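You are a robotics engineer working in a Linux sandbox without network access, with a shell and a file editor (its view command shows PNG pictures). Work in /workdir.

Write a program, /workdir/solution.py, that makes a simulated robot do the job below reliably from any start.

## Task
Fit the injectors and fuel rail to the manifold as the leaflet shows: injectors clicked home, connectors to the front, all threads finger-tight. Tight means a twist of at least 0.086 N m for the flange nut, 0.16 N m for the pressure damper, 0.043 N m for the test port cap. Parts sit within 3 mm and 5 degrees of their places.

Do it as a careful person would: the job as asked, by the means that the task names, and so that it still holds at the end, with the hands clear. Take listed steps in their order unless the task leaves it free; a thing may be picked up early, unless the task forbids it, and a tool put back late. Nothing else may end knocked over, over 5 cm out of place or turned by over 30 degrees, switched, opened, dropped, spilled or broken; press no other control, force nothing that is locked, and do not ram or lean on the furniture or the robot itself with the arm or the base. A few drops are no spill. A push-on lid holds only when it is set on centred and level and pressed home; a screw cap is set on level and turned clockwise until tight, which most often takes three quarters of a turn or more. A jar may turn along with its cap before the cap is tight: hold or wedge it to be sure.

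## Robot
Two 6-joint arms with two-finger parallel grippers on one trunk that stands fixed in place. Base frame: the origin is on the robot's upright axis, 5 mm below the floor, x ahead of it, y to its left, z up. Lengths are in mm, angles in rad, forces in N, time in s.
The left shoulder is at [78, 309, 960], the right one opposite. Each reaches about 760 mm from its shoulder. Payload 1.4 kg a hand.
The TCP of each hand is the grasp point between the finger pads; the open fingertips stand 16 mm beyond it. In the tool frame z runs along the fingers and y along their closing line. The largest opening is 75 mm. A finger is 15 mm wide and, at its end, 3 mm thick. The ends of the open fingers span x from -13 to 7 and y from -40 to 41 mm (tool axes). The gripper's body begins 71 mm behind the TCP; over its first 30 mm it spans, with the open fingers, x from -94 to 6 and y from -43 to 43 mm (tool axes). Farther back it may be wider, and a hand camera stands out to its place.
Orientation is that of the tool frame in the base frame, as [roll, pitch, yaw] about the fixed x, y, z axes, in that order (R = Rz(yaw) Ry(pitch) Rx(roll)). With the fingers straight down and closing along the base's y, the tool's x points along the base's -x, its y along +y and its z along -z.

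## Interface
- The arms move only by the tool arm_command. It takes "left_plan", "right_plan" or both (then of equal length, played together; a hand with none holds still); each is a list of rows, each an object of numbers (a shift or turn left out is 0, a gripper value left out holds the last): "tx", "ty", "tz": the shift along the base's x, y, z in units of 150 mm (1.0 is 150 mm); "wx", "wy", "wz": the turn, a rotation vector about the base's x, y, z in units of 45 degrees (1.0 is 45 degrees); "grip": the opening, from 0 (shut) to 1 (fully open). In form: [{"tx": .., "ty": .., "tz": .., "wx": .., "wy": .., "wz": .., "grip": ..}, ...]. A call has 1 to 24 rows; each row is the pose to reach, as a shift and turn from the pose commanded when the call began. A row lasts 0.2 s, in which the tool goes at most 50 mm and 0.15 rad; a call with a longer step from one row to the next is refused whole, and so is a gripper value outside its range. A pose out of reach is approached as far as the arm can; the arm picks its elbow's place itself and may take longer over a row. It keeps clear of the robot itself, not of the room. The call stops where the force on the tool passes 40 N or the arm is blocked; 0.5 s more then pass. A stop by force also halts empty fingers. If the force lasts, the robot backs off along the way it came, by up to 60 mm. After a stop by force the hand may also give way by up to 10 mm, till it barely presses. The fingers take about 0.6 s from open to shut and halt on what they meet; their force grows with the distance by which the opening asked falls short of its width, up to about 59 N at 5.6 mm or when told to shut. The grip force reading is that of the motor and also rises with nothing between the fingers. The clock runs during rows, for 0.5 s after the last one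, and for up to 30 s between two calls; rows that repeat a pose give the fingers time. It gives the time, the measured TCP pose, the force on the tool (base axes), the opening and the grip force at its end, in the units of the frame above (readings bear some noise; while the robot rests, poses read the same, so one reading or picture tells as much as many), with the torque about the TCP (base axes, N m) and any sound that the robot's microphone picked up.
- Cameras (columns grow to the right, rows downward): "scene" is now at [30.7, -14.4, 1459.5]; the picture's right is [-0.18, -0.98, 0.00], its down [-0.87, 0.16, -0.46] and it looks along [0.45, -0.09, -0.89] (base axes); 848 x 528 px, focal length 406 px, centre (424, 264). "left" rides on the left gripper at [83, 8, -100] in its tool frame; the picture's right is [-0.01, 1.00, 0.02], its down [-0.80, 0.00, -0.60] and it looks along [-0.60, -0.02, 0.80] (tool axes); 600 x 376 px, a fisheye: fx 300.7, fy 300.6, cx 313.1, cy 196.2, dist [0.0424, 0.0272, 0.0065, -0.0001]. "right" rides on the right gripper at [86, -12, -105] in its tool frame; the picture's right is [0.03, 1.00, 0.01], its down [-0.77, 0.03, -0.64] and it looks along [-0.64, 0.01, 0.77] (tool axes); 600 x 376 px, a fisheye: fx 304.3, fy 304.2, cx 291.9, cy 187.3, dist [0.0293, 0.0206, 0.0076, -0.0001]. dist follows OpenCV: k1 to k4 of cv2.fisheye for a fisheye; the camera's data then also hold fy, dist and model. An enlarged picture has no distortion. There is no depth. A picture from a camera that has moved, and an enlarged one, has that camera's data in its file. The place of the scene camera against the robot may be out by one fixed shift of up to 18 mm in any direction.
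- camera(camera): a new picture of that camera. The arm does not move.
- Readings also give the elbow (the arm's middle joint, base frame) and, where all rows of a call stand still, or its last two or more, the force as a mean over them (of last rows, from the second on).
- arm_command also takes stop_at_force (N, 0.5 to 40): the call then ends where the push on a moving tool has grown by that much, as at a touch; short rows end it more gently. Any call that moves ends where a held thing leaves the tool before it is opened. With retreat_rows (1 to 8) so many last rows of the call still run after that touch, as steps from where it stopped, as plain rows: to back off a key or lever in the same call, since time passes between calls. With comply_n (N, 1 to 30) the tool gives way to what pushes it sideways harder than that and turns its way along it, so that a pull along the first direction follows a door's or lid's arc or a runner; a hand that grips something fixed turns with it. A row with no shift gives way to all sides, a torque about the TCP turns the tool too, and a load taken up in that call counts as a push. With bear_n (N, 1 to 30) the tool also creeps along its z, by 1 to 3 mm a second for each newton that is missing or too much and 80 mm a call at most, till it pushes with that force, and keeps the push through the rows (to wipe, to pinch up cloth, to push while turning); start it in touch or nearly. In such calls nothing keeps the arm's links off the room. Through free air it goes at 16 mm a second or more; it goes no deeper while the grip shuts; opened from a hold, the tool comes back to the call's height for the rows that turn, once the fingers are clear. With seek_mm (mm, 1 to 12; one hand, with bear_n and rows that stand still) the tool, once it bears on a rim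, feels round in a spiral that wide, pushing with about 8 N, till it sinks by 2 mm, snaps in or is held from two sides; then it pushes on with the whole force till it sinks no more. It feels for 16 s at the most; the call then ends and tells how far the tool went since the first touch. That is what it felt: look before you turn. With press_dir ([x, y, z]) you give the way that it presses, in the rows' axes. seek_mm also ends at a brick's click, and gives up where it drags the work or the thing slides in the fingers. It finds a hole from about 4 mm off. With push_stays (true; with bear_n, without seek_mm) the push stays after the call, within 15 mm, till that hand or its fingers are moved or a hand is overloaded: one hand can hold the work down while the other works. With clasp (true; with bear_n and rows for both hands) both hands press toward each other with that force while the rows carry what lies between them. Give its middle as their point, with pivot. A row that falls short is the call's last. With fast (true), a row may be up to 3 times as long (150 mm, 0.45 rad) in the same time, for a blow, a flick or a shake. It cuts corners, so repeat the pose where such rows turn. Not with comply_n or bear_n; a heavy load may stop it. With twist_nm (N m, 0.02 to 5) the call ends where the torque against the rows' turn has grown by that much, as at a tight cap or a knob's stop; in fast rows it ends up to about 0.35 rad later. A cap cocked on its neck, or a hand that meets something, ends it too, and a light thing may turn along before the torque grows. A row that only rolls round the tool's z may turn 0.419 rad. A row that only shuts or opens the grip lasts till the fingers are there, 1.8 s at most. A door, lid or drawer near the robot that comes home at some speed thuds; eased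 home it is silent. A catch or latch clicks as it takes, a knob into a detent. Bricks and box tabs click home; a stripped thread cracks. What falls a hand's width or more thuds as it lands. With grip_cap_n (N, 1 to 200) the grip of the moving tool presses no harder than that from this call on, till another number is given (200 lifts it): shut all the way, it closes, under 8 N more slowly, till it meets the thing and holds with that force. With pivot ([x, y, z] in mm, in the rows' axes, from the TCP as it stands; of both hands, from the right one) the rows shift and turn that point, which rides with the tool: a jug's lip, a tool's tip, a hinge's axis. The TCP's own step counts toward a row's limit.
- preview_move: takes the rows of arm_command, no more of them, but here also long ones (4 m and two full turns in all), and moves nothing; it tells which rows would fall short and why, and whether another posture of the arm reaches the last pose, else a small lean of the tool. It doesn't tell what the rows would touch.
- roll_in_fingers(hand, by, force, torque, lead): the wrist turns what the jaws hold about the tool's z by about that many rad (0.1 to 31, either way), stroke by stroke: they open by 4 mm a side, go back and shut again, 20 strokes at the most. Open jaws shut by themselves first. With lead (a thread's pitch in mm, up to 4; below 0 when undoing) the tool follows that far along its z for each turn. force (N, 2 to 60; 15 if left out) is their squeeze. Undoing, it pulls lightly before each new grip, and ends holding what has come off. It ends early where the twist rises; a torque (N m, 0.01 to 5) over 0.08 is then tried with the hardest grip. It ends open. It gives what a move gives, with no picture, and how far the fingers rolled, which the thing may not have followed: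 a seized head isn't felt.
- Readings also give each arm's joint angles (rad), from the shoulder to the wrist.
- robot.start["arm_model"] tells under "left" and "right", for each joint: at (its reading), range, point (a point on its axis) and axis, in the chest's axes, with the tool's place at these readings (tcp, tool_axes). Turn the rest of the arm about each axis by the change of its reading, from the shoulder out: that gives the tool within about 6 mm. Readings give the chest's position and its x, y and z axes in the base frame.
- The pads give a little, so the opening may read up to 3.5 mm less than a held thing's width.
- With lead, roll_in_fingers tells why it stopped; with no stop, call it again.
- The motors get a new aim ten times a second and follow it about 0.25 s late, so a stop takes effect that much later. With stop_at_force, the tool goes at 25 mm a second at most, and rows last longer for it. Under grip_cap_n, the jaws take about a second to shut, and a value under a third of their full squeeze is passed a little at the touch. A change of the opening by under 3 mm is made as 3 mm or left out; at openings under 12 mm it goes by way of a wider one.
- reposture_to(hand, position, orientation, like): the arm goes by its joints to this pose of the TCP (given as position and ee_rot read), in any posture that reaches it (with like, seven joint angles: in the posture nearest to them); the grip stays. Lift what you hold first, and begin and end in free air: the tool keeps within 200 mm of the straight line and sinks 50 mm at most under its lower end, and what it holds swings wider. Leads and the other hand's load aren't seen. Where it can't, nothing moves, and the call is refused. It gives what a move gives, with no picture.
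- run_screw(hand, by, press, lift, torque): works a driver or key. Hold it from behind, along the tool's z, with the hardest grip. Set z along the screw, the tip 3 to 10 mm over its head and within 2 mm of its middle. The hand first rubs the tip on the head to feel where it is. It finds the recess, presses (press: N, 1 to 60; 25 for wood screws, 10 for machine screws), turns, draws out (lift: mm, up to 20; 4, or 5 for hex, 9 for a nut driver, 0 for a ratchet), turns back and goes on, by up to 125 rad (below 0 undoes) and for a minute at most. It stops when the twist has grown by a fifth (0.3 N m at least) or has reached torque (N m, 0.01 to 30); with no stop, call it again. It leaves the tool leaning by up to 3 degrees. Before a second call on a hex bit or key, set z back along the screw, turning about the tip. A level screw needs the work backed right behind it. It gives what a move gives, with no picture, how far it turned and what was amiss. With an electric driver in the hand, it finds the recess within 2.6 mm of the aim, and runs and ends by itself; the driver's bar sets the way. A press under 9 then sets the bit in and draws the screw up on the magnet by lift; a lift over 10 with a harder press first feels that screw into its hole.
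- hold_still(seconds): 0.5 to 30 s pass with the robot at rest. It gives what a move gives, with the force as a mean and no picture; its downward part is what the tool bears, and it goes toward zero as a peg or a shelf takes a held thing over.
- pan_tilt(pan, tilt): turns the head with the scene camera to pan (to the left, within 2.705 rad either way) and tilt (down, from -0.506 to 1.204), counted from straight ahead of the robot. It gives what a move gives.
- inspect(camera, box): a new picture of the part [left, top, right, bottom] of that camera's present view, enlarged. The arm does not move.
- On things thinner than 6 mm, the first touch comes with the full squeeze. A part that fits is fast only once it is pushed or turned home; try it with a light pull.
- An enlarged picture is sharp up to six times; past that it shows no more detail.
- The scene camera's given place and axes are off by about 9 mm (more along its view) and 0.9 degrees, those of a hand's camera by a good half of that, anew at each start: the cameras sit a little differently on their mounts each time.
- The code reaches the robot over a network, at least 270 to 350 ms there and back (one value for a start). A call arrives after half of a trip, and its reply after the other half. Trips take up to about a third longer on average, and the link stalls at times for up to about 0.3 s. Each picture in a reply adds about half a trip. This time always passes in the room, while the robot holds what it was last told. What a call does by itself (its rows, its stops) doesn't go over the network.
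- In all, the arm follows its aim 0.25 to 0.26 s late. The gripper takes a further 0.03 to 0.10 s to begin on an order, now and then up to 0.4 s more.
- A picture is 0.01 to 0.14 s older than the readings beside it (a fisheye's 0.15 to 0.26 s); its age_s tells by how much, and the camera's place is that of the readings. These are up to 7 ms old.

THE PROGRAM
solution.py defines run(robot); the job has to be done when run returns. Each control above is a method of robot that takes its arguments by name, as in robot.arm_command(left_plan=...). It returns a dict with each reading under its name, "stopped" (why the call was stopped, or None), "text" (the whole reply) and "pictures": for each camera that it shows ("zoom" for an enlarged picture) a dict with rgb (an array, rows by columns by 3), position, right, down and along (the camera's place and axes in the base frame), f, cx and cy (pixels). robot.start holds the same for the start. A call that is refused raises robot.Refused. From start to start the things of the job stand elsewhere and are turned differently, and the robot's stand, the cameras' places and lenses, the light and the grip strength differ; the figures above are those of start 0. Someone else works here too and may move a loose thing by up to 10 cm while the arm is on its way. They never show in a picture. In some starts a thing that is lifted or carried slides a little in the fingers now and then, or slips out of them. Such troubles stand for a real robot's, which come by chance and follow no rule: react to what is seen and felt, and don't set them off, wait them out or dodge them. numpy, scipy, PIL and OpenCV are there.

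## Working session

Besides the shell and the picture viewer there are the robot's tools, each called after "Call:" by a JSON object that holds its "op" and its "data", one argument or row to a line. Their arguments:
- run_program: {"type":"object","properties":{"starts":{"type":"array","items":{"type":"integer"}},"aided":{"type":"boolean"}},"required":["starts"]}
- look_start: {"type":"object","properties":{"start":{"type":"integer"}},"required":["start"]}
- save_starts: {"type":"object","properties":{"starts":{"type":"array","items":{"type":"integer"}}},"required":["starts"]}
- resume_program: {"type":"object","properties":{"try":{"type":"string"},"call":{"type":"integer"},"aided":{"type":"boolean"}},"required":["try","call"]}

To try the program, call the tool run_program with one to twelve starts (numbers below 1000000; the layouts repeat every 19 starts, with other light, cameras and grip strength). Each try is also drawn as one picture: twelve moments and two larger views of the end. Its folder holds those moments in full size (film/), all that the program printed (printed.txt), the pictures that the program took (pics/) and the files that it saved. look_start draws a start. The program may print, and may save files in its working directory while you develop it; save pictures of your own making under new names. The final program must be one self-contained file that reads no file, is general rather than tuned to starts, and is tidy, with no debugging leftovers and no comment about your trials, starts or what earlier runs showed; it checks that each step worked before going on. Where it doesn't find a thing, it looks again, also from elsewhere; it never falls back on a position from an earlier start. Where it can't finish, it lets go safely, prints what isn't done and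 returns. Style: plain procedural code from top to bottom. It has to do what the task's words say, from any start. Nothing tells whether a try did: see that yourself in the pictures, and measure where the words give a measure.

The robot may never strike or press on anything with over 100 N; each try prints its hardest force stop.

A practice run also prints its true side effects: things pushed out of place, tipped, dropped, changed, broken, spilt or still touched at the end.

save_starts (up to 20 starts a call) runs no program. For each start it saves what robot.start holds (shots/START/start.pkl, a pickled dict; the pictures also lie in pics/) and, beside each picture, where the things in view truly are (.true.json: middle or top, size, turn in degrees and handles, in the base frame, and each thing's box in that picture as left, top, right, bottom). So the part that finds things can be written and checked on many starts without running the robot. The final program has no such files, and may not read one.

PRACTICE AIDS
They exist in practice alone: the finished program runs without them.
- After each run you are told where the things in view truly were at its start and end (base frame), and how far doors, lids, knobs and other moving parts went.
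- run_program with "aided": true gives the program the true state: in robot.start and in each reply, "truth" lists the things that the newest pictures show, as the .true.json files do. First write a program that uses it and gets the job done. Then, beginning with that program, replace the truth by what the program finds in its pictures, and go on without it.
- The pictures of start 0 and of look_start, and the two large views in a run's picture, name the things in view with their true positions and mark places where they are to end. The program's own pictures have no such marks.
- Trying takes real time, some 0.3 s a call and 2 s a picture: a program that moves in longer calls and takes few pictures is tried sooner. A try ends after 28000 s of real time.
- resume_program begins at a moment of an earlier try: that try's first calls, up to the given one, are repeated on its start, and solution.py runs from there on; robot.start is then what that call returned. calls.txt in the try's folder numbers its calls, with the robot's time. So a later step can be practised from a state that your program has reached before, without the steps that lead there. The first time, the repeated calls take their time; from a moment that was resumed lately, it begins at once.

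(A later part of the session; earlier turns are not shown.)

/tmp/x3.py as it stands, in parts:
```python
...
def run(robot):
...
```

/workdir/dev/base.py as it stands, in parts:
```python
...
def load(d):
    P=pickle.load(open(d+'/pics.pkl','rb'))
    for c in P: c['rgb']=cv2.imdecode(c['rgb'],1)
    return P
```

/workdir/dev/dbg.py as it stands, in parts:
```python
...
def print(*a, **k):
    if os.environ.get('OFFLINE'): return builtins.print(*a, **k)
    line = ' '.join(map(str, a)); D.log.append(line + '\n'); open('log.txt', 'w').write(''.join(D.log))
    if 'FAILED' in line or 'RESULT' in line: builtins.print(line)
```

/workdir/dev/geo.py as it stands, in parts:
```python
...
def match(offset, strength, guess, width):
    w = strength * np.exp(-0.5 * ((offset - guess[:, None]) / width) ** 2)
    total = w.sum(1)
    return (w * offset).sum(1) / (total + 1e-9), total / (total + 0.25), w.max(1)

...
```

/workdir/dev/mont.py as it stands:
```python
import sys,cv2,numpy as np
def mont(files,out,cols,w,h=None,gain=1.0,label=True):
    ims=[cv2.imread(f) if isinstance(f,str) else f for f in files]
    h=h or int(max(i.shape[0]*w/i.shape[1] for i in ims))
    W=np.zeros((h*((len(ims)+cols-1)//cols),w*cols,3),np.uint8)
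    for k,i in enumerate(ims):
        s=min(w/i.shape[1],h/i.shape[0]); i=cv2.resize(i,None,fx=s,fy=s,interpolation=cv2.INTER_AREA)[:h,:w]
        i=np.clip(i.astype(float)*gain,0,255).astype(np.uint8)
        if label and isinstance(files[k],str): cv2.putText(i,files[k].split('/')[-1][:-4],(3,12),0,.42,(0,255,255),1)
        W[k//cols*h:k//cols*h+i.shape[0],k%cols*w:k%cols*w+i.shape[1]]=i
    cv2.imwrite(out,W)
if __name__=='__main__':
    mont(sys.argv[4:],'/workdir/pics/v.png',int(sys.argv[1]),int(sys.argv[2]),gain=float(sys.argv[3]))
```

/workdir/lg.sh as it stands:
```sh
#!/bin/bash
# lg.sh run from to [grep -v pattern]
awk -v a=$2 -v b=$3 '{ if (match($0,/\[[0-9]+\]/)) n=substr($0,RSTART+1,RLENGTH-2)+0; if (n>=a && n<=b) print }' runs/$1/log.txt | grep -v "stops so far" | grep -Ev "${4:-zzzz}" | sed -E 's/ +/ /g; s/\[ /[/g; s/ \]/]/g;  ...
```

```bash
cd /workdir && ls runs/043_start85 | grep -v "^o[0-9]" | head -40; ls runs/043_start85/film; ls runs/043_start85/pics | wc -l; ls runs/043_start85/pics | grep scene | head -40; head -5 runs/043_start85/calls.txt
```

```text
calls.txt
ck_00.pkl
ck_01.pkl
ck_02.pkl
ck_03.pkl
ck_04.pkl
ck_05.pkl
ck_06.pkl
ck_07.pkl
ck_08.pkl
ck_09.pkl
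ck_10.pkl
ck_end.pkl
film
film.png
log.txt
pics
printed.txt
s_end.jpg
solution.py
00_0s.png
01_54s.png
02_94s.png
03_163s.png
04_290s.png
05_463s.png
06_635s.png
07_874s.png
08_1081s.png
09_1336s.png
10_1566s.png
11_1866s.png
966
000_scene.json
000_scene.png
004_scene.json
004_scene.png
1 2.8 s arm_command
2 5.7 s arm_command
3 6.0 s camera
4 6.7 s inspect
5 8.8 s arm_command
```

```bash
cd /workdir && ./lg.sh 043_start85 450 560; cat runs/043_start85/printed.txt | tail -5 | cut -c1-600; sed -n 534,548p runs/043_start85/calls.txt
```

```text
 [450] locate injector o72 q=0.5 n=525 [0.8 -0.0 0.6 -0.0 0.3 -0.3] [0.8 43.9 40.9]
[450] CHECK injector [0.8 43.9 40.9] tilt [0.3 0.0] yaw 179.6 TRUE [-8.7 43.9] foot 41 yaw -90
[450] CHECKPOINT 06 real 858
[450] PLAN injector [-75.6 253.1 1.1] -> [0. -44. 40.3] right cost 0.7 width 27 tilts 22 24 az -242 -60 final real 861
 [456] locate injector o73 q=0.4 n=548 [-1.2 1.9 1.2 -1.9 -0.2 2.2] [-76.8 255.1 2.3]
 [459] locate injector o74 q=0.3 n=544 [-2.6 1.7 -1.6 -0.7 -0.8 0.4] [-79.5 256.8 0.7]
[464] shut pad [-88.5 259.0 61.4] F [1.0 2.1 0.2] w 0.0 g 44.6
Trouble: the fingers did not get a proper hold of the injector
[466] TROUBLE the fingers did not get a proper hold of the injector ['fit_part:1775', 'bring:1714', 'take_hold:1524']
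[466] PLAN injector [88.1 245.4 5.0] -> [0. -44. 40.3] left cost 1.1 width 27 tilts 40 40 az -79 -0 final real 884
 [471] locate injector o75 q=0.5 n=501 [-0.2 -0.8 1.3 -0.2 -0.2 -0.9] [87.9 244.6 6.4]
 [475] locate injector o76 q=0.5 n=491 [-0.0 -2.0 0.1 0.2 -0.0 -0.4] [87.8 242.6 6.5]
[476] shut pad [88.8 243.5 68.0] F [2.1 0.2 1.] w 12.1 g 58.6
 [480] held injector o77 q=0.49/0.4 n=494 [0.9 -0.3 -0.5 0.1 1.1 -0.2] w 12.1 
[480] hover err [4.1 -2.3 -7.3 -0.5 -1.4 0.1]
 [486] held injector o78 q=0.49/0.5 n=495 [0.1 0.0 -0.1 -0.0 0.1 0.0] w 12.1 
[486] hover err [-0.2 -1.7 -3.1 -0.3 -0.3 -0.1]
 [489] held injector o79 q=0.49/0.5 n=492 [-0.0 0.0 0.1 0.0 -0.0 0.1] w 12.1 
[489] hover err [-0.3 -0.8 -2.5 -0.1 0.1 0.0]
[490] bear 5 {} pad [0.2 -42.2 102.5] F [-0.1 -1.7 6.5] w 12.1 g 57.8 part [2.3 -41.8 40.9] axis [-0.9 -0.4]
[491] bear 14 {} pad [2.8 -42.5 100.5] F [-3.5 -0.9 12.9] w 12.1 g 57.7 part [6.1 -41.9 38.9] axis [-2.1 -0.6]
[492] text: heard: snap
[492] bear 20 {} pad [3.2 -41.4 97.6] F [-8.0 4.1 19.3] w 12.1 g 58.1 part [7.1 -40.5 36.0] axis [-2.6 -0.9]
[493] bear 1 {} pad [1.7 -43.6 100.6] F [-2.7 0.9 5.7] w 12.1 g 58.1 part [4.9 -43.3 39.0] axis [-1.9 -0.3]
 [498] locate injector o80 q=0.5 n=468 [0.3 -0.0 0.7 -0.2 1.4 -0.0] [0.3 -44.0 41.0]
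[498] CHECK injector [0.3 -44.0 41.0] tilt [1.4 0.2] yaw 180.0 TRUE [-8.0 -43.5] foot 41 yaw -90
[498] CHECKPOINT 07 real 936
[498] PLAN injector [-79.5 256.8 0.7] -> [0. -132. 40.3] right cost 2.5 width 27 tilts 20 20 az -270 -90 final real 939
 [504] locate injector o81 q=0.1 n=525 [0.5 -1.3 -0.1 15.7 1.9 -80.4] [-78.9 255.4 0.5]
Trouble: the injector is no longer where it was
[504] TROUBLE the injector is no longer where it was ['fit_part:1775', 'bring:1712', 'look_again:1465', 'lose:1448']
 [526] identify injector o82 score=0.3 q=0.3 share=0.7 [-138.2 185.8 9.5] axis [0.9 -0.2 0.0]
 [529] identify injector o83 score=0.4 q=0.4 share=1.0 [-138.3 186.6 9.1] axis [0.9 -0.2 0.0]
[529] PLAN injector [-138.3 186.6 9.1] -> [58.3 323.8 9.8] left cost 10.2 width 21 tilts 21 21 az -9 -269 SHIFT real 1032
 [533] locate injector o84 q=0.4 n=445 [-1.9 1.3 1.5 1.0 0.9 -0.5] [-140.2 188.0 10.6]
[533] PLAN injector [-140.2 188.0 10.6] -> [2.9 -436.1 10.3] right cost 10.1 width 28.2 tilts 3 3 az -200 -100 SHIFT real 1054
 [538] locate injector o85 q=0.4 n=511 [1.6 -0.7 -0.9 1.4 -0.3 -0.0] [-138.5 187.2 9.7]
 [541] locate injector o86 q=0.3 n=528 [-1.2 0.5 0.9 -0.2 -0.0 0.1] [-139.7 187.8 10.6]
[543] shut pad [-114.2 182.0 5.8] F [-0.5 -3.0 -0.5] w 20.2 g 21.5
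[546] text: heard: thud, thud
[549] bear 3 {} pad [3.6 -411.2 10.5] F [0.2 -0.7 3.2] w 20.0 g 20.6 part [2.0 -437.3 15.2] axis [3.5 57.1]
[550] bear 1 {} pad [3.6 -411.2 10.5] F [1.2 -0.5 2.5] w 20.0 g 20.5 part [2.0 -437.3 15.2] axis [3.5 57.1]
 [556] identify injector o87 score=0.4 q=0.4 share=1.0 [-2.7 -439.2 11.0] axis [0.2 0.9 -0.0]
[556] PLAN injector [-2.7 -439.2 11.0] -> [0. -132. 41.3] right cost 3.7 width 27 tilts 47 44 az -101 -220 RELAY real 1103
 [559] learn q=0.0 n=0 |x|=0.0 [0. 0. 0. 0. 0. 0.] sd [0.9 0.9 0.9] REJECTED
 [559] learn q=0.0 n=0 |x|=0.0 [0. 0. 0. 0. 0. 0.] sd [3.2 3.1 3.1] REJECTED
 [560] locate injector o88 q=0.6 n=633 [0.3 0.4 -0.9 0.9 1.4 0.4] [-2.3 -438.7 10.1]
[1067] RESULT home 10 real 1773 cpu 238 robot 1865.2 troubles 11
534 941.6 s arm_command
535 947.7 s arm_command
536 949.9 s arm_command
537 950.2 s camera
538 950.7 s inspect
539 952.4 s arm_command
540 953.4 s arm_command
541 953.8 s inspect
542 955.2 s arm_command
543 956.7 s arm_command
544 957.9 s arm_command
545 964.0 s arm_command
546 969.6 s arm_command
547 972.8 s arm_command
548 974.0 s arm_command
```

View /workdir/runs/043_start85/film.png

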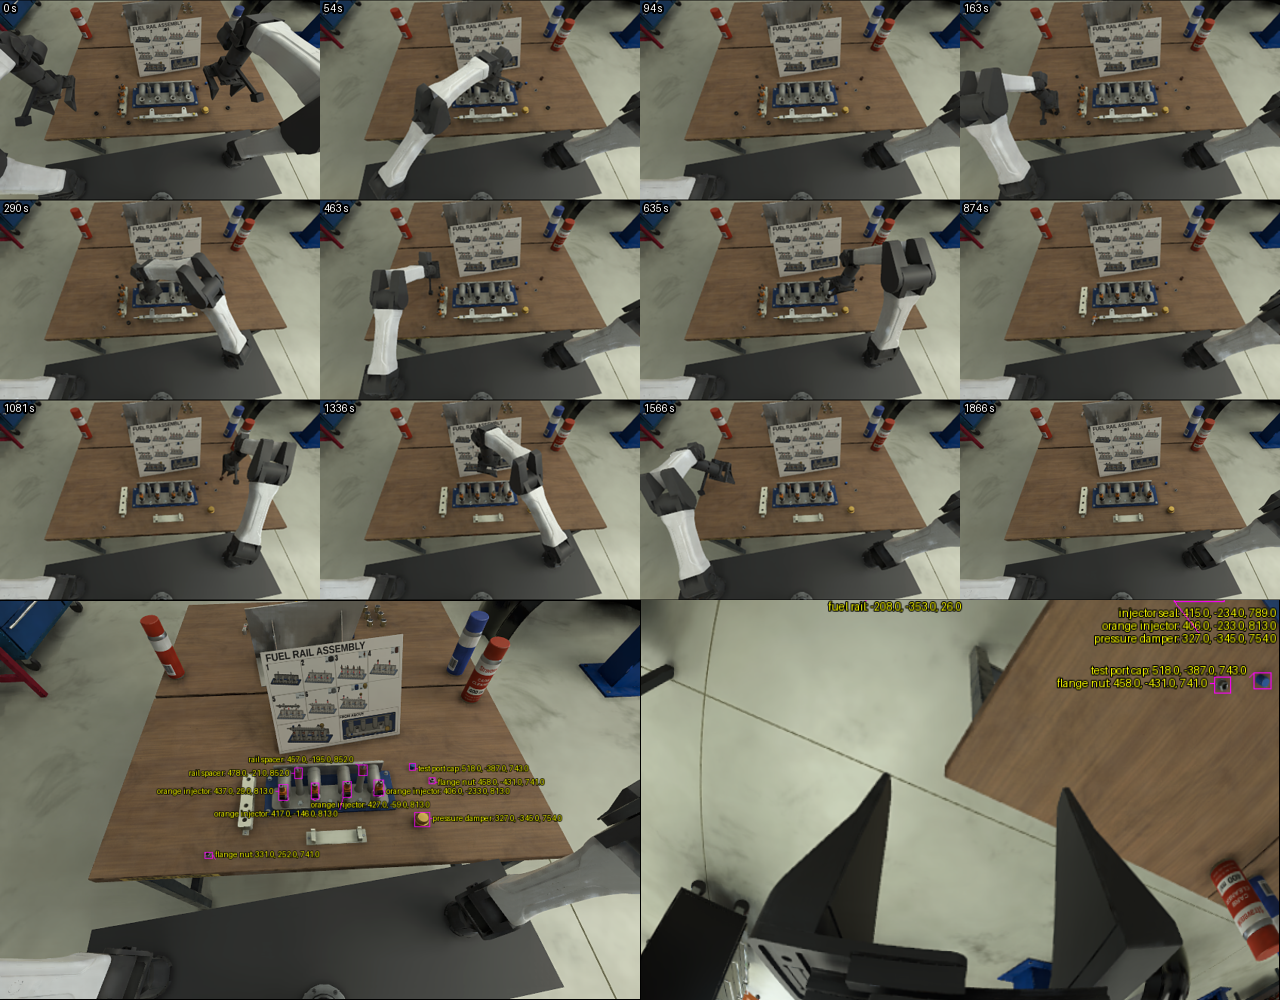

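```bash
cd /workdir && ./lg.sh 043_start85 50 68 | cut -c1-170; python - <<'E'
import json,glob
for n in (9,13):
    f=sorted(glob.glob(f'shots/{n}/pics/*scene.true.json'))[0]
    t=json.load(open(f))
    t=t if isinstance(t,list) else t.get('things',t)
    for x in t:
        if 'injector' in x['name'] and 'seal' not in x['name']: print(n,{k:v for k,v in x.items() if k!='box'})
E
ls runs/043_start85/o0[0-1]*
```

```text
 [51] identify injector o1 score=0.4 q=0.5 share=0.2 [-76.4 256.2 0.1] axis [-0.0 -0.0 1.]
 [51] identify damper o2 score=0.7 q=0.7 share=0.6 [-75.0 -219.1 -0.0] axis [0. -0. 1.]
 [51] identify seal o3 score=0.6 q=0.6 share=1.0 [-121.5 209.5 0.0] axis [-0. -0. 1.]
 [52] identify spacer o4 score=0.5 q=0.5 share=1.0 [82.1 -207.8 0.0] axis [-0. -0. 1.]
 [53] identify damper o5 score=0.6 q=0.7 share=0.6 [-75.3 -219.0 -0.0] axis [0. -0. 1.]
 [53] identify cap o6 score=0.6 q=0.6 share=1.0 [118.8 -270.8 0.1] axis [-0. -0. 1.]
 [53] identify spacer o7 score=0.6 q=0.6 share=1.0 [148.5 -377.4 0.3] axis [-0. 0. 1.]
 [53] identify seal o8 score=0.6 q=0.7 share=1.0 [-60.7 -359.6 0.0] axis [-0. -0. 1.]
 [53] identify nut o9 score=0.6 q=0.6 share=1.0 [65.2 -321.6 0.0] axis [-0. -0. 1.]
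 [54] identify seal o10 score=0.7 q=0.7 share=1.0 [207.9 306.9 0.0] axis [0. -0. 1.]
 [55] identify damper o11 score=0.6 q=0.7 share=1.0 [-75. -219.0 -0.1] axis [0. -0. 1.]
 [56] identify injector o12 score=0.5 q=0.5 share=0.9 [-72.5 255.0 0.3] axis [-0.1 0. 0.9]
 [56] identify seal o13 score=0.6 q=0.6 share=1.0 [-54.8 397.3 0.0] axis [-0. -0. 1.]
 [56] identify nut o14 score=0.5 q=0.5 share=1.0 [-140.5 341.0 0.0] axis [0. 0. 1.]
 [59] identify injector o15 score=0.5 q=0.5 share=0.9 [-72.7 255.4 0.3] axis [-0.1 -0.0 0.9]
 [68] identify injector o16 score=0.5 q=0.5 share=0.9 [-75.6 253.1 1.1] axis [-0.1 -0.0 0.9]
[68] bench [433. -100.9 735.0] -6.4 sd [5. 3.6 3.0] true [430.3 -103.7 735.] -7.0
[68] left off [-0.3 0.1 -0.0 -0.8 -0.2 0.6] slope [0.0 0.0 -0. 0.0 -0.3 0.0] sag [0. 0.2 1.0 2.2 5.2 2.0] mount [3.6 2.2 -1.4 0.4 0.0 0.1] foot [-2.6 -0.0 0.9 0.0 -0.1 0.
[68] right off [0.1 0.1 -0.5 -0.2 -0.7 -1.9] slope [0.1 0. -0.0 -0.0 0.0 -0.0] sag [0. 0.3 1.4 3.8 3.6 2.0] mount [-0.8 -0.3 -6.1 -0.5 0.1 0.1] foot [2.8 -0.3 -0.7 -0.1 -
[68] HANDS ['left', 'right']
[68] seal [-121.5 209.5 0.0] 0 yaw 0 TRUE [-122.7 209.3] foot 0 yaw -83
[68] seal [-60.7 -359.6 0.0] 0 yaw 0 TRUE [-58.9 -359.1] foot 0 yaw 174
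[68] seal [207.9 306.9 0.0] 0 yaw 0 TRUE [207.5 309.3] foot 0 yaw -111
[68] seal [-54.8 397.3 0.0] 0 yaw 0 TRUE [-57.2 397.7] foot 0 yaw 27
[68] injector [-3.5 245.7 5.0] 0 yaw 98 TRUE [-6.3 253.8] foot 5 yaw -172
[68] injector [42.0 245.5 5.0] 0 yaw 115 TRUE [37.1 253.1] foot 5 yaw -154
[68] injector [88.1 245.4 5.0] 0 yaw 101 TRUE [84.3 253.8] foot 5 yaw -168
[68] injector [-75.6 253.1 1.1] 7 yaw -3 TRUE [-72.7 253.7] foot 3 yaw 90
[68] spacer [82.1 -207.8 0.0] 0 yaw 0 TRUE [83.6 -207.6] foot 0 yaw -142
[68] spacer [148.5 -377.4 0.3] 0 yaw 0 TRUE [151.8 -377.6] foot 0 yaw -95
[68] rail [-106.0 -9.9 4.9] 0 yaw 0 TRUE [-86.6 5.2] foot 5 yaw -90
[68] nut [65.2 -321.6 0.0] 0 yaw -24 TRUE [67.3 -321.4] foot 0 yaw -54
[68] nut [-140.5 341.0 0.0] 0 yaw 33 TRUE [-141.9 340.9] foot 0 yaw 125
[68] cap [118.8 -270.8 0.1] 0 yaw 0 TRUE [121.5 -270.4] foot 0 yaw -117
[68] damper [-75. -219.0 -0.1] 0 yaw -1 TRUE [-74.1 -218.9] foot 0 yaw -21
[68] CHECKPOINT 00 real 219
[68] PLAN seal [-54.8 397.3 0.0] -> [0. 132. 47.4] left cost 0.3 width 33 tilts 8 8 az 10 20 final real 232
9 {'name': 'orange injector', 'centre': [389.0, 156.0, 777.0], 'size': [21.0, 37.0, 74.0], 'yaw': 83.0, 'tilt': 7, 'foot_top_z': [738.0, 816.0]}
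9 {'name': 'orange injector', 'centre': [455.0, 149.0, 777.0], 'size': [21.0, 37.0, 74.0], 'yaw': -179.0, 'tilt': 0, 'foot_top_z': [740.0, 814.0]}
9 {'name': 'orange injector', 'centre': [498.0, 143.0, 777.0], 'size': [21.0, 37.0, 74.0], 'yaw': -161.0, 'tilt': 0, 'foot_top_z': [740.0, 814.0]}
9 {'name': 'orange injector', 'centre': [545.0, 138.0, 777.0], 'size': [21.0, 37.0, 74.0], 'yaw': -175.0, 'tilt': 0, 'foot_top_z': [740.0, 814.0]}
13 {'name': 'orange injector', 'centre': [368.0, 344.0, 790.0], 'size': [21.0, 37.0, 74.0], 'yaw': 28.0, 'tilt': 4, 'foot_top_z': [752.0, 829.0]}
13 {'name': 'orange injector', 'centre': [412.0, 337.0, 790.0], 'size': [21.0, 37.0, 74.0], 'yaw': -169.0, 'tilt': 0, 'foot_top_z': [753.0, 827.0]}
13 {'name': 'orange injector', 'centre': [455.0, 338.0, 790.0], 'size': [21.0, 37.0, 74.0], 'yaw': -151.0, 'tilt': 0, 'foot_top_z': [753.0, 827.0]}
13 {'name': 'orange injector', 'centre': [503.0, 341.0, 790.0], 'size': [21.0, 37.0, 74.0], 'yaw': -165.0, 'tilt': 0, 'foot_top_z': [753.0, 827.0]}
runs/043_start85/o001_identify_injector.jpg
runs/043_start85/o002_identify_damper.jpg
runs/043_start85/o003_identify_seal.jpg
runs/043_start85/o004_identify_spacer.jpg
runs/043_start85/o005_identify_damper.jpg
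runs/043_start85/o006_identify_cap.jpg
runs/043_start85/o007_identify_spacer.jpg
runs/043_start85/o008_identify_seal.jpg
runs/043_start85/o009_identify_nut.jpg
runs/043_start85/o010_identify_seal.jpg
runs/043_start85/o011_identify_damper.jpg
runs/043_start85/o012_identify_injector.jpg
runs/043_start85/o013_identify_seal.jpg
runs/043_start85/o014_identify_nut.jpg
runs/043_start85/o015_identify_injector.jpg
runs/043_start85/o016_identify_injector.jpg
runs/043_start85/o017_locate_seal.jpg
runs/043_start85/o018_locate_seal.jpg
runs/043_start85/o019_held_seal.jpg
```

```bash
cd /workdir && python dev/mont.py 3 420 1.0 runs/043_start85/o012* runs/043_start85/o015* runs/043_start85/o016* runs/043_start85/o073* runs/043_start85/o074* runs/043_start85/o081* && grep -n "injector" runs/042_start66/log.txt | grep -E "PLAN|locate|TRUE" | sed -E 's/ +/ /g' | cut -c1-150 | head -30
```

```text
21:[66] injector [ -3.53 245.55 5.02] 0 yaw 98 TRUE [ -6.3 253.84] foot 5 yaw -172
22:[66] injector [ 42.23 245.35 5.02] 0 yaw 115 TRUE [ 37.11 253.12] foot 5 yaw -154
23:[66] injector [ 88.23 245.28 5.01] 0 yaw 102 TRUE [ 84.37 253.89] foot 5 yaw -168
24:[66] injector [-74.28 255.22 0.95] 6 yaw -2 TRUE [-72.66 252.74] foot 3 yaw 90
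181:[348] PLAN injector [ 42.23 245.35 5.02] -> [ 0. 132. 40.3] left cost 0.17 width 27 tilts 16 16 az -55 10 final real 713
182: [354] locate injector o55 q=0.55 n=525 [ 0.41 -1.25 0.07 -0.19 -0.13 2.8 ] [ 42.64 244.1 5.09]
183: [357] locate injector o56 q=0.50 n=506 [-0.23 -0.86 0.17 0.13 0.03 0.05] [ 42.4 243.24 5.26]
198: [383] locate injector o61 q=0.54 n=519 [0.59 0.5 0.59 0.01 0.41 0.21] [ 0.59 132.5 40.89]
199:[383] CHECK injector [ 0.59 132.5 40.89] tilt [ 0.41 -0.01] yaw -179.8 TRUE [ -9.54 132.54] foot 41 yaw -90
201:[383] PLAN injector [ -3.53 245.55 5.02] -> [ 0. 44. 40.3] left cost 0.28 width 27 tilts 20 20 az -102 -20 final real 767
202: [386] locate injector o62 q=0.55 n=523 [-0.36 -1.84 0.23 -0.38 -0.08 -0.06] [ -3.89 243.71 5.25]
203: [389] locate injector o63 q=0.52 n=512 [-0.36 0.05 0.15 0.1 0.04 0.13] [ -4.25 243.76 5.4 ]
217: [410] locate injector o67 q=0.55 n=525 [ 0.79 -0.19 0.53 -0.02 0.36 0.01] [ 0.79 43.81 40.83]
218:[410] CHECK injector [ 0.79 43.81 40.83] tilt [0.36 0.02] yaw -180.0 TRUE [-8.75 43.98] foot 41 yaw -90
220:[410] PLAN injector [-74.28 255.22 0.95] -> [ 0. -44. 40.3] right cost 0.85 width 27 tilts 26 28 az -242 -60 final real 812
221: [417] locate injector o68 q=0.49 n=535 [-2.85 -0.54 2.55 -1.04 -0.95 1.63] [-77.13 254.68 3.5 ]
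222: [420] locate injector o69 q=0.49 n=541 [-1.14 0.51 0.77 0.04 -0.1 0.15] [-78.27 255.19 4.27]
232: [439] locate injector o72 q=0.58 n=533 [ 0.87 -0.74 0.49 0.12 0.25 0.34] [ 0.87 -44.74 40.79]
233:[439] CHECK injector [ 0.87 -44.74 40.79] tilt [ 0.25 -0.12] yaw -179.7 TRUE [ -8.07 -43.59] foot 41 yaw -90
235:[439] PLAN injector [ 88.23 245.28 5.01] -> [ 0. -132. 40.3] left cost 2.55 width 27 tilts 52 52 az -88 -10 final real 855
236: [443] locate injector o73 q=0.55 n=505 [-0.2 0.29 0.98 -0.1 0.09 -0.98] [ 88.03 245.57 5.99]
237: [446] locate injector o74 q=0.50 n=425 [-0.65 -1.68 0.58 0.01 0.06 -0.2 ] [ 87.38 243.89 6.57]
250: [471] locate injector o78 q=0.49 n=486 [-0.1 0.27 0.56 0.16 1.84 -1.03] [ -0.1 -131.73 40.86]
251:[471] CHECK injector [ -0.1 -131.73 40.86] tilt [ 1.83 -0.17] yaw 179.0 TRUE [ -8.38 -131.29] foot 41 yaw -90
515:[1195] END injector [ 0.79 43.81 40.83] TRUE [-8.75 43.98] foot 41 yaw -90
516:[1195] END injector [ 0.59 132.5 40.89] TRUE [ -9.54 132.54] foot 41 yaw -90
517:[1195] END injector [ -0.1 -131.73 40.86] TRUE [ -8.38 -131.29] foot 41 yaw -90
518:[1195] END injector [ 0.87 -44.74 40.79] TRUE [ -8.07 -43.59] foot 41 yaw -90
```

View /workdir/pics/v.png

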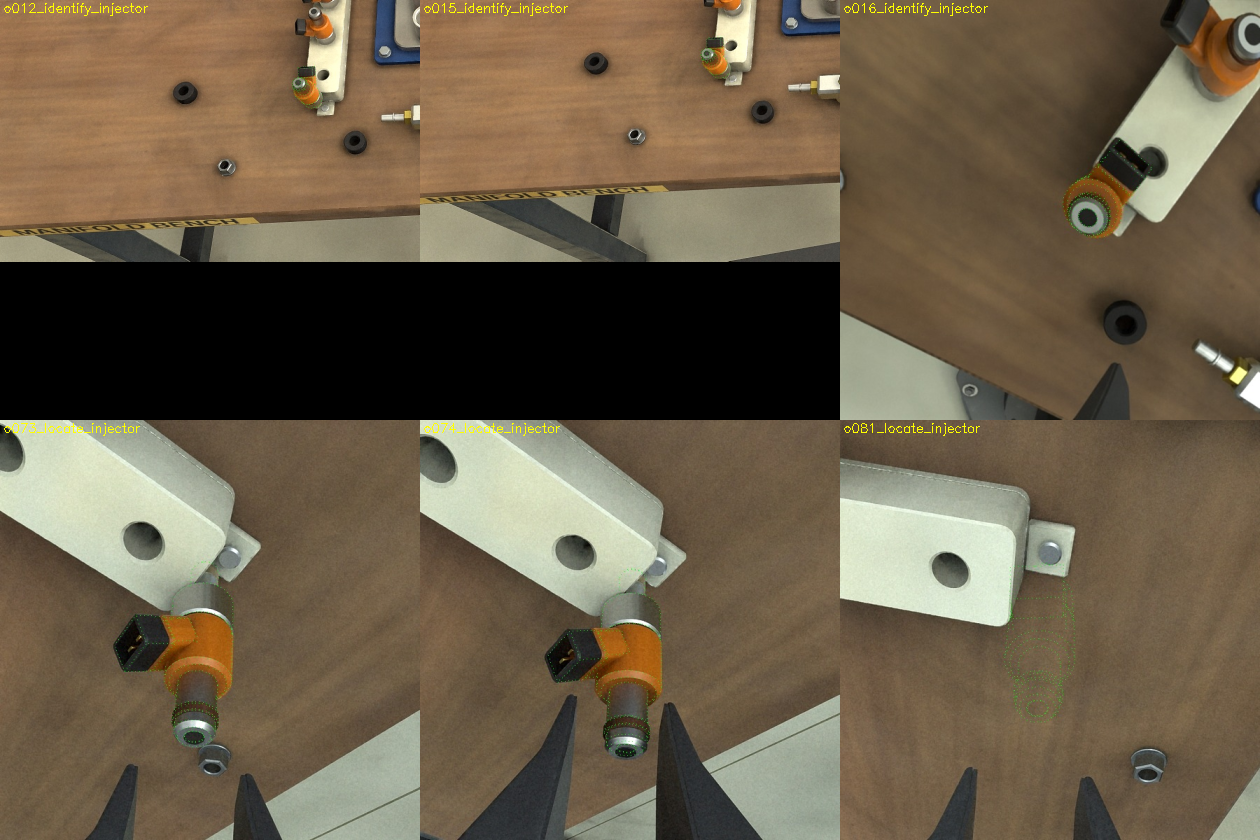

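```bash
cd /workdir && grep -n -E "PLAN cap|CHECKPOINT 1[0-9]" runs/043_start91/log.txt | sed -E 's/ +/ /g' | cut -c1-170; ./lg.sh 043_start91 760 850 | cut -c1-170
```

```text
259:[521] CHECKPOINT 10 real 998
274:[547] CHECKPOINT 11 real 1043
319:[666] CHECKPOINT 12 real 1273
362:[781] CHECKPOINT 13 real 1502
363:[781] PLAN cap [ 36.72 -227.8 0.12] -> [-100. -120. 0.] right cost 1.69 width 26 tilts 8 8 az 0 60 RELAY real 1506
[765] stroke 10 from -1 turned 180 pad [37.9 -86.5 142.6] F [4.6 3.1 1.] w 12.0 g 31.3
[770] stopped: stopped in row 8 (right hand): the torque grew by the amount asked
[770] stroke 11 from -1 turned 47 pad [38.3 -86.2 142.4] F [-0.9 0.1 1.1] w 12.0 g 32.9
 [774] locate nut o117 q=0.4 n=489 [0.2 0.1 -0.4 0.2 0.1 0.] [38.2 -87.8 133.9]
[774] CHECK nut [38.2 -87.8 133.9] tilt [0.1 -0.2] yaw 133.6 TRUE [38.7 -87.4] foot 135 yaw 103
[778] stopped: stopped in row 2 (right hand): the torque grew by the amount asked
[778] stroke 12 from 47 turned 2 pad [37.8 -89.3 142.6] F [-1.0 -0.4 1.6] w 12.2 g 32.1
[779] finish pad [37.8 -88.3 142.7] F [-1.0 -1.4 -0.4] w 13.6 g 34.9
[781] CHECKPOINT 13 real 1502
[781] PLAN cap [36.7 -227.8 0.1] -> [-100. -120. 0.] right cost 1.6 width 26 tilts 8 8 az 0 60 RELAY real 1506
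 [784] locate cap o118 q=0.6 n=248 [1.1 0.5 -0.1 0.0 0.1 0.] [37.9 -227.2 -0.0]
[787] bear 4 {} pad [38.6 -227.5 2.6] F [-1.5 -0.1 4.7] w 26.6 g 0.1
[787] FEEL -0.4 dF 4.1 at [39.5 -227.5]
 [790] locate cap o119 q=0.6 n=235 [0.9 -0.9 0.3 -0.1 0.1 0.] [38.8 -228.1 0.3]
[792] shut pad [39.5 -227.5 10.6] F [0.4 -0.1 0.3] w 13.6 g 31.7
 [796] held cap o120 q=0.78/0.7 n=179 [0.0 0.1 0.0 0.0 -0.1 0.] w 13.6 
[796] hover err [2.1 1.0 -11.0 0.1 0.2 -0.]
 [801] held cap o121 q=0.76/0.7 n=179 [0.0 0. 0. 0.0 0.0 -0.] w 13.6 
[801] hover err [0.2 -0.6 -4.9 -0.1 -0.1 -0.]
[802] bear 5 {} pad [-98.7 -119.1 16.7] F [-0.2 -0.3 1.4] w 13.6 g 31.8 part [-99.2 -119.7 6.2] axis [0.2 -0.1]
 [805] held cap o122 q=0.76/0.7 n=179 [0. 0. 0. -0.0 0.0 -0.] w 13.6 
[805] hover err [-0.3 0. -8.7 -0.0 -0.3 0.]
 [809] held cap o123 q=0.76/0.7 n=179 [-0. -0. -0.0 0.0 -0.0 0.] w 13.6 
[809] hover err [0.0 -0.0 -5.0 -0.0 0.1 0.]
[810] bear 5 {} pad [-99.8 -120.0 16.5] F [0.0 0.3 1.4] w 13.6 g 32.3 part [-100.2 -120.6 6.1] axis [-0.1 -0.0]
 [813] held cap o124 q=0.77/0.7 n=179 [-0.0 0. 0.0 -0.0 0.0 0.0] w 13.6 
[813] hover err [0.9 1.3 -8.6 -0.0 0.0 0.]
 [817] held cap o125 q=0.78/0.7 n=179 [0.0 -0.0 0.0 -0. -0.0 -0.0] w 13.6 
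[817] hover err [-0.2 -0.5 -5. 0.0 -0.0 0.]
[818] bear 5 {} pad [-99.0 -118.7 16.2] F [0.2 0.3 0.8] w 13.6 g 31.8 part [-99.5 -119.3 5.7] axis [0.0 0.0]
Trouble: the cap does not go into its place
[819] TROUBLE the cap does not go into its place ['fit_part:1775', 'bring:1718', 'set_down:1623']
 [823] held cap o126 q=0.76/0.7 n=179 [-0. 0. -0. -0.0 -0.0 -0.] w 13.6 
[823] hover err [1.6 1.2 -12.5 -0.1 0.2 0.]
 [826] held cap o127 q=0.77/0.7 n=179 [-0. 0.0 -0. 0.0 -0. -0.] w 13.6 
[826] hover err [0.4 0.3 -4.9 0.0 -0.1 0.]
[827] bear 5 {} pad [-98.8 -159.7 18.2] F [-0.6 0.2 1.3] w 13.6 g 32.4 part [-99.3 -160.3 7.8] axis [0.1 0.0]
 [830] held cap o128 q=0.77/0.7 n=179 [-0.0 0. -0. 0. -0.0 -0.] w 13.6 
[830] hover err [-0.7 0.4 -7.6 0.0 -0.1 0.]
 [834] held cap o129 q=0.76/0.7 n=179 [0. -0. 0. -0. 0.0 -0.] w 13.6 
[834] hover err [0.7 -0.2 -4.5 -0.2 0.0 -0.]
[835] bear 5 {} pad [-100.1 -159.4 18.2] F [-0.2 -0.5 -0.2] w 13.6 g 31.8 part [-100.6 -160.0 7.7] axis [-0.2 -0.3]
 [838] held cap o130 q=0.77/0.7 n=179 [-0. 0. -0. -0.0 -0.0 0.] w 13.6 
[838] hover err [1.3 1.0 -7.7 -0.3 0.0 -0.]
 [842] held cap o131 q=0.76/0.7 n=179 [0. -0. 0. 0. 0.0 -0.] w 13.6 
[842] hover err [0.5 -0.6 -4.9 -0.2 0.0 -0.]
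 [847] held cap o132 q=0.76/0.7 n=179 [0. 0. 0. 0.0 0.0 -0.] w 13.6 
[847] hover err [0.8 -0.1 -1.7 0.2 -0.2 0.]
[848] bear 5 {} pad [-100.6 -158.7 16.6] F [-0.1 0.1 -0.5] w 13.6 g 32.1 part [-101.1 -159.4 6.2] axis [0.1 0.2]
Trouble: the cap does not go into its place
[849] TROUBLE the cap does not go into its place ['free_hands:1849', 'put_aside:1671', 'set_down:1623']
```

```bash
cd /workdir && python - <<'E'
import re,glob,collections
import numpy as np
st=collections.defaultdict(list)
for f in sorted(glob.glob('runs/04[23]_*/log.txt')):
    for l in open(f):
        m=re.match(r'\[(\d+)\] bear (-?\d+) (\{.*?\}) pad \[(.*?)\] F \[(.*?)\]',l)
        if m:
            st[(int(m[2]),m[3])].append((float(m[5].split()[2]),f.split('/')[1],m[1]))
for k,v in sorted(st.items()):
    a=np.array([x[0] for x in v]); print(k,len(a),np.percentile(a,[0,2,10,50,90,100]).round(1), collections.Counter(x[1][-2:] for x in v if x[0]<k[0]-2).most_common(8))
E
```

```text
(-3, '{}') 54 [-7.4 -6.3 -5.6 -3.8 -1.2  0.5] [('69', 2), ('91', 2), ('62', 1), ('89', 1), ('90', 1), ('94', 1)]
(1, '{}') 212 [-5.5 -1.   0.6  2.9  4.9  7.8] [('62', 1), ('77', 1), ('89', 1), ('91', 1)]
(3, '{}') 16 [1.3 1.6 2.4 3.6 4.8 8. ] []
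(4, "{'seek_mm': 2}") 2 [3.5 3.5 3.6 3.9 4.2 4.3] []
(4, '{}') 195 [-0.1  0.9  3.7  5.6  7.2  9.6] [('78', 2), ('58', 1), ('62', 1), ('69', 1), ('93', 1), ('94', 1)]
(5, '{}') 289 [-0.5  0.1  1.5  5.5  7.2 10.3] [('91', 23), ('93', 4), ('75', 3), ('62', 2), ('58', 1), ('64', 1), ('66', 1), ('69', 1)]
(6, "{'seek_mm': 3}") 107 [ 1.4  2.3  5.   7.   9.6 10.9] [('58', 1), ('66', 1), ('77', 1), ('86', 1), ('93', 1), ('94', 1)]
(8, '{}') 40 [ 2.6  5.1  6.9  8.5  9.7 10. ] [('85', 1), ('93', 1)]
(10, '{}') 14 [7.  7.  7.1 8.1 9.2 9.7] [('60', 1), ('64', 1), ('69', 1), ('88', 1), ('91', 1)]
(12, '{}') 90 [ 3.4  4.5  9.3 12.2 13.6 15.4] [('84', 2), ('59', 1), ('62', 1), ('64', 1), ('66', 1), ('67', 1), ('71', 1), ('75', 1)]
(14, '{}') 78 [10.3 10.8 11.9 13.4 14.9 16.4] [('64', 1), ('66', 1), ('75', 1), ('76', 1), ('84', 1), ('86', 1), ('88', 1), ('90', 1)]
(16, '{}') 34 [ 4.3  4.9  7.8 16.2 17.4 18.5] [('84', 2), ('85', 2), ('78', 1), ('86', 1), ('93', 1)]
(20, '{}') 108 [ 7.8 16.8 17.9 19.3 20.7 23.7] [('66', 2), ('71', 2), ('75', 2), ('57', 1), ('60', 1), ('62', 1), ('64', 1), ('85', 1)]
(26, '{}') 7 [22.7 22.8 23.4 24.2 25.4 25.8] [('62', 1), ('86', 1)]
(30, '{}') 9 [11.6 11.9 13.  26.8 28.1 28.7] [('76', 2), ('84', 2), ('86', 2), ('60', 1)]
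```

```bash
cd /workdir && ./lg.sh 049_start85 600 720 | cut -c1-170; cat dev/lib.py; ls runs/049_start85/ck*; ls runs/049_start85/pics | wc -l;  ls runs/049_start85/pics | tail -5; grep -c -E "camera|inspect" runs/049_start85/calls.txt; wc -l runs/049_start85/calls.txt
```

```text
 [600] locate seal o129 q=0.6 n=419 [-0.4 0.1 -0.1 -0.0 0.1 0.0] [-0.6 44.5 50.2]
[601] shut pad [-0.3 43.6 60.4] F [-1.3 -1.5 0.5] w 16.9 g 38.2
 [605] held seal o130 q=0.34/0.3 n=597 [0.1 0.3 0.1 -0.5 -0.4 0.0] w 16.9 
[605] hover err [-0.8 1.3 -11.9 -0.8 -0.3 -0.]
 [611] held seal o131 q=0.33/0.3 n=595 [0.0 -0.0 0.0 -0.0 0.0 0.2] w 16.9 
[611] hover err [-0.2 0.2 -4.3 0.5 -0.0 -0.]
[612] bear 5 {} pad [0.6 132.6 60.7] F [0.9 1.3 6.1] w 16.9 g 38.9 part [-0.3 131.6 50.3] axis [-0.1 0.3]
[613] text: the right tool went since the first touch: [0.1, -0.1, -3.1]
[613] bear 6 {'seek_mm': 3} pad [1.2 132.4 57.4] F [0.3 2.1 9.6] w 16.9 g 38.6 part [-0.1 131.3 47.1] axis [1.5 0.3]
 [618] locate seal o132 q=0.6 n=411 [-0.6 0.1 1.1 0.0 2.3 0.] [-0.6 132.1 48.5]
[618] CHECK seal [-0.6 132.1 48.5] tilt [2.3 -0.0] yaw 50.0 TRUE [-0.4 132.6] foot 48 yaw -31
[618] SEAL 45 seek 16 16.9 2 1.1
[618] PLAN seal [-0.6 132.1 48.5] -> [0. -132. 47.4] right cost 1.3 width 33 tilts 34 36 az 10 60 final real 1041
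 [621] locate seal o133 q=0.6 n=351 [-0.3 0.3 0.1 -0.0 0.0 0.] [-0.9 132.4 48.6]
 [625] locate seal o134 q=0.4 n=348 [-2.4 -0.7 -0.5 -0.0 0.6 0.] [-3.3 131.7 48.1]
[630] shut pad [-1.7 132.0 59.7] F [0.5 2.2 1.4] w 19.1 g 13.4
[631] stopped: stopped in row 2 (right hand): the held thing left the tool
[631] SEAL 14 seek trouble the seal is not between the fingers
 [659] identify seal o135 score=0.3 q=0.3 share=1.0 [-181.2 -151.2 11.2] axis [-0.8 -0.5 -0.0]
 [659] identify seal o136 score=0.3 q=0.3 share=0.9 [-197.4 210.4 0.2] axis [-0. 0. 1.]
 [706] learn q=0.3 n=433 |x|=1.9 [0.0 0.9 -0.3 0.1 -0.0 0.2] sd [0.8 0.8 0.7] REJECTED
[714] PLAN seal [-60.7 -359.6 0.0] -> [0. 44. 47.4] right cost 1.2 width 33 tilts 36 36 az 50 40 final real 1171
 [718] locate seal o137 q=0.6 n=457 [-0.1 -1. 0.7 -0.0 -0.0 0.] [-60.9 -360.6 0.8]
import os; os.environ["OFFLINE"]="1"
import glob,json
for f in sorted(glob.glob('/workdir/src/[1-8]*.py'))+['/workdir/dev/dbg.py']: exec(compile(open(f).read(),f,'exec'))
import sys; sys.path.insert(0,'/workdir/dev')
from mont import mont
def loadpic(path):
    c=json.load(open(path[:-4]+'.json')); c['rgb']=cv2.imread(path)[:,:,::-1].copy(); c['T']=stated_pose(c); return c
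def drawn(pic,shape,solids=(),gain=1.4,spacing=5,im=None,col=(0,255,0)):
    if im is None: im=np.ascontiguousarray(np.clip(pic['rgb'][:,:,::-1]*float(gain),0,255).astype(np.uint8))
    P=outline(shape,pic,solids,spacing)[0]
    if len(P):
        for u,v in project(pic,P): im[int(round(v)),int(round(u))]=col
    return im
def survey_data(n):
    restore(SimpleNamespace(start=None),f'/workdir/data/cal{n}.pkl')
    d=pickle.load(open(f'/workdir/data/survey{n}.pkl','rb'))
    for p in d['pics']: p['rgb']=cv2.imdecode(p.pop('jpg'),1)
    return d
runs/049_start85/ck_00.pkl
950
992_right.png
993_zoom.json
993_zoom.png
996_zoom.json
996_zoom.png
472
1162 runs/049_start85/calls.txt
```

```bash
cd /workdir && cat >> dev/lib.py <<'E'
def pics_of(run):
    """call number -> picture path"""
    fs=sorted([f for f in glob.glob(f'/workdir/runs/{run}/pics/*.png') if not os.path.basename(f).startswith('000_')],key=lambda f:int(os.path.basename(f).split('_')[0]))
    cs=[int(l.split()[0]) for l in open(f'/workdir/runs/{run}/calls.txt') if l.split()[3] in ('camera','inspect','pan_tilt')]
    return dict(zip(cs,fs))
E
python - <<'E'
exec(open('/workdir/dev/lib.py').read())
m=pics_of('049_start85')
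sel=[(c,os.path.basename(f)) for c,f in m.items() if 620<=c<=716]
print(sel)
import subprocess
fs=[f for c,f in m.items() if 631<=c<=662 and 'zoom' in f]
subprocess.run(['python','dev/mont.py','4','400','1.3']+fs)
E
```

```text
[(620, '675_right.png'), (621, '676_zoom.png'), (625, '680_zoom.png'), (634, '689_zoom.png'), (635, '690_zoom.png'), (636, '691_zoom.png'), (637, '692_zoom.png'), (638, '693_zoom.png'), (639, '694_zoom.png'), (640, '695_zoom.png'), (641, '696_zoom.png'), (642, '697_zoom.png'), (643, '698_zoom.png'), (647, '702_left.png'), (648, '703_zoom.png'), (650, '705_left.png'), (651, '706_zoom.png'), (653, '708_left.png'), (654, '709_zoom.png'), (658, '714_right.png'), (659, '715_zoom.png'), (661, '717_right.png'), (662, '718_zoom.png'), (664, '720_right.png'), (665, '721_zoom.png'), (667, '723_right.png'), (668, '724_zoom.png'), (671, '727_left.png'), (672, '728_zoom.png'), (674, '730_left.png'), (675, '731_zoom.png'), (677, '733_left.png'), (678, '734_zoom.png'), (682, '738_right.png'), (683, '739_zoom.png'), (687, '744_left.png'), (688, '745_zoom.png'), (691, '748_right.png'), (692, '749_zoom.png'), (695, '752_left.png'), (696, '753_zoom.png'), (699, '756_right.png'), (700, '757_zoom.png'), (702, '759_right.png'), (703, '760_zoom.png'), (706, '763_left.png'), (707, '764_zoom.png'), (710, '767_right.png'), (711, '768_zoom.png'), (713, '770_right.png'), (714, '771_zoom.png')]
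```

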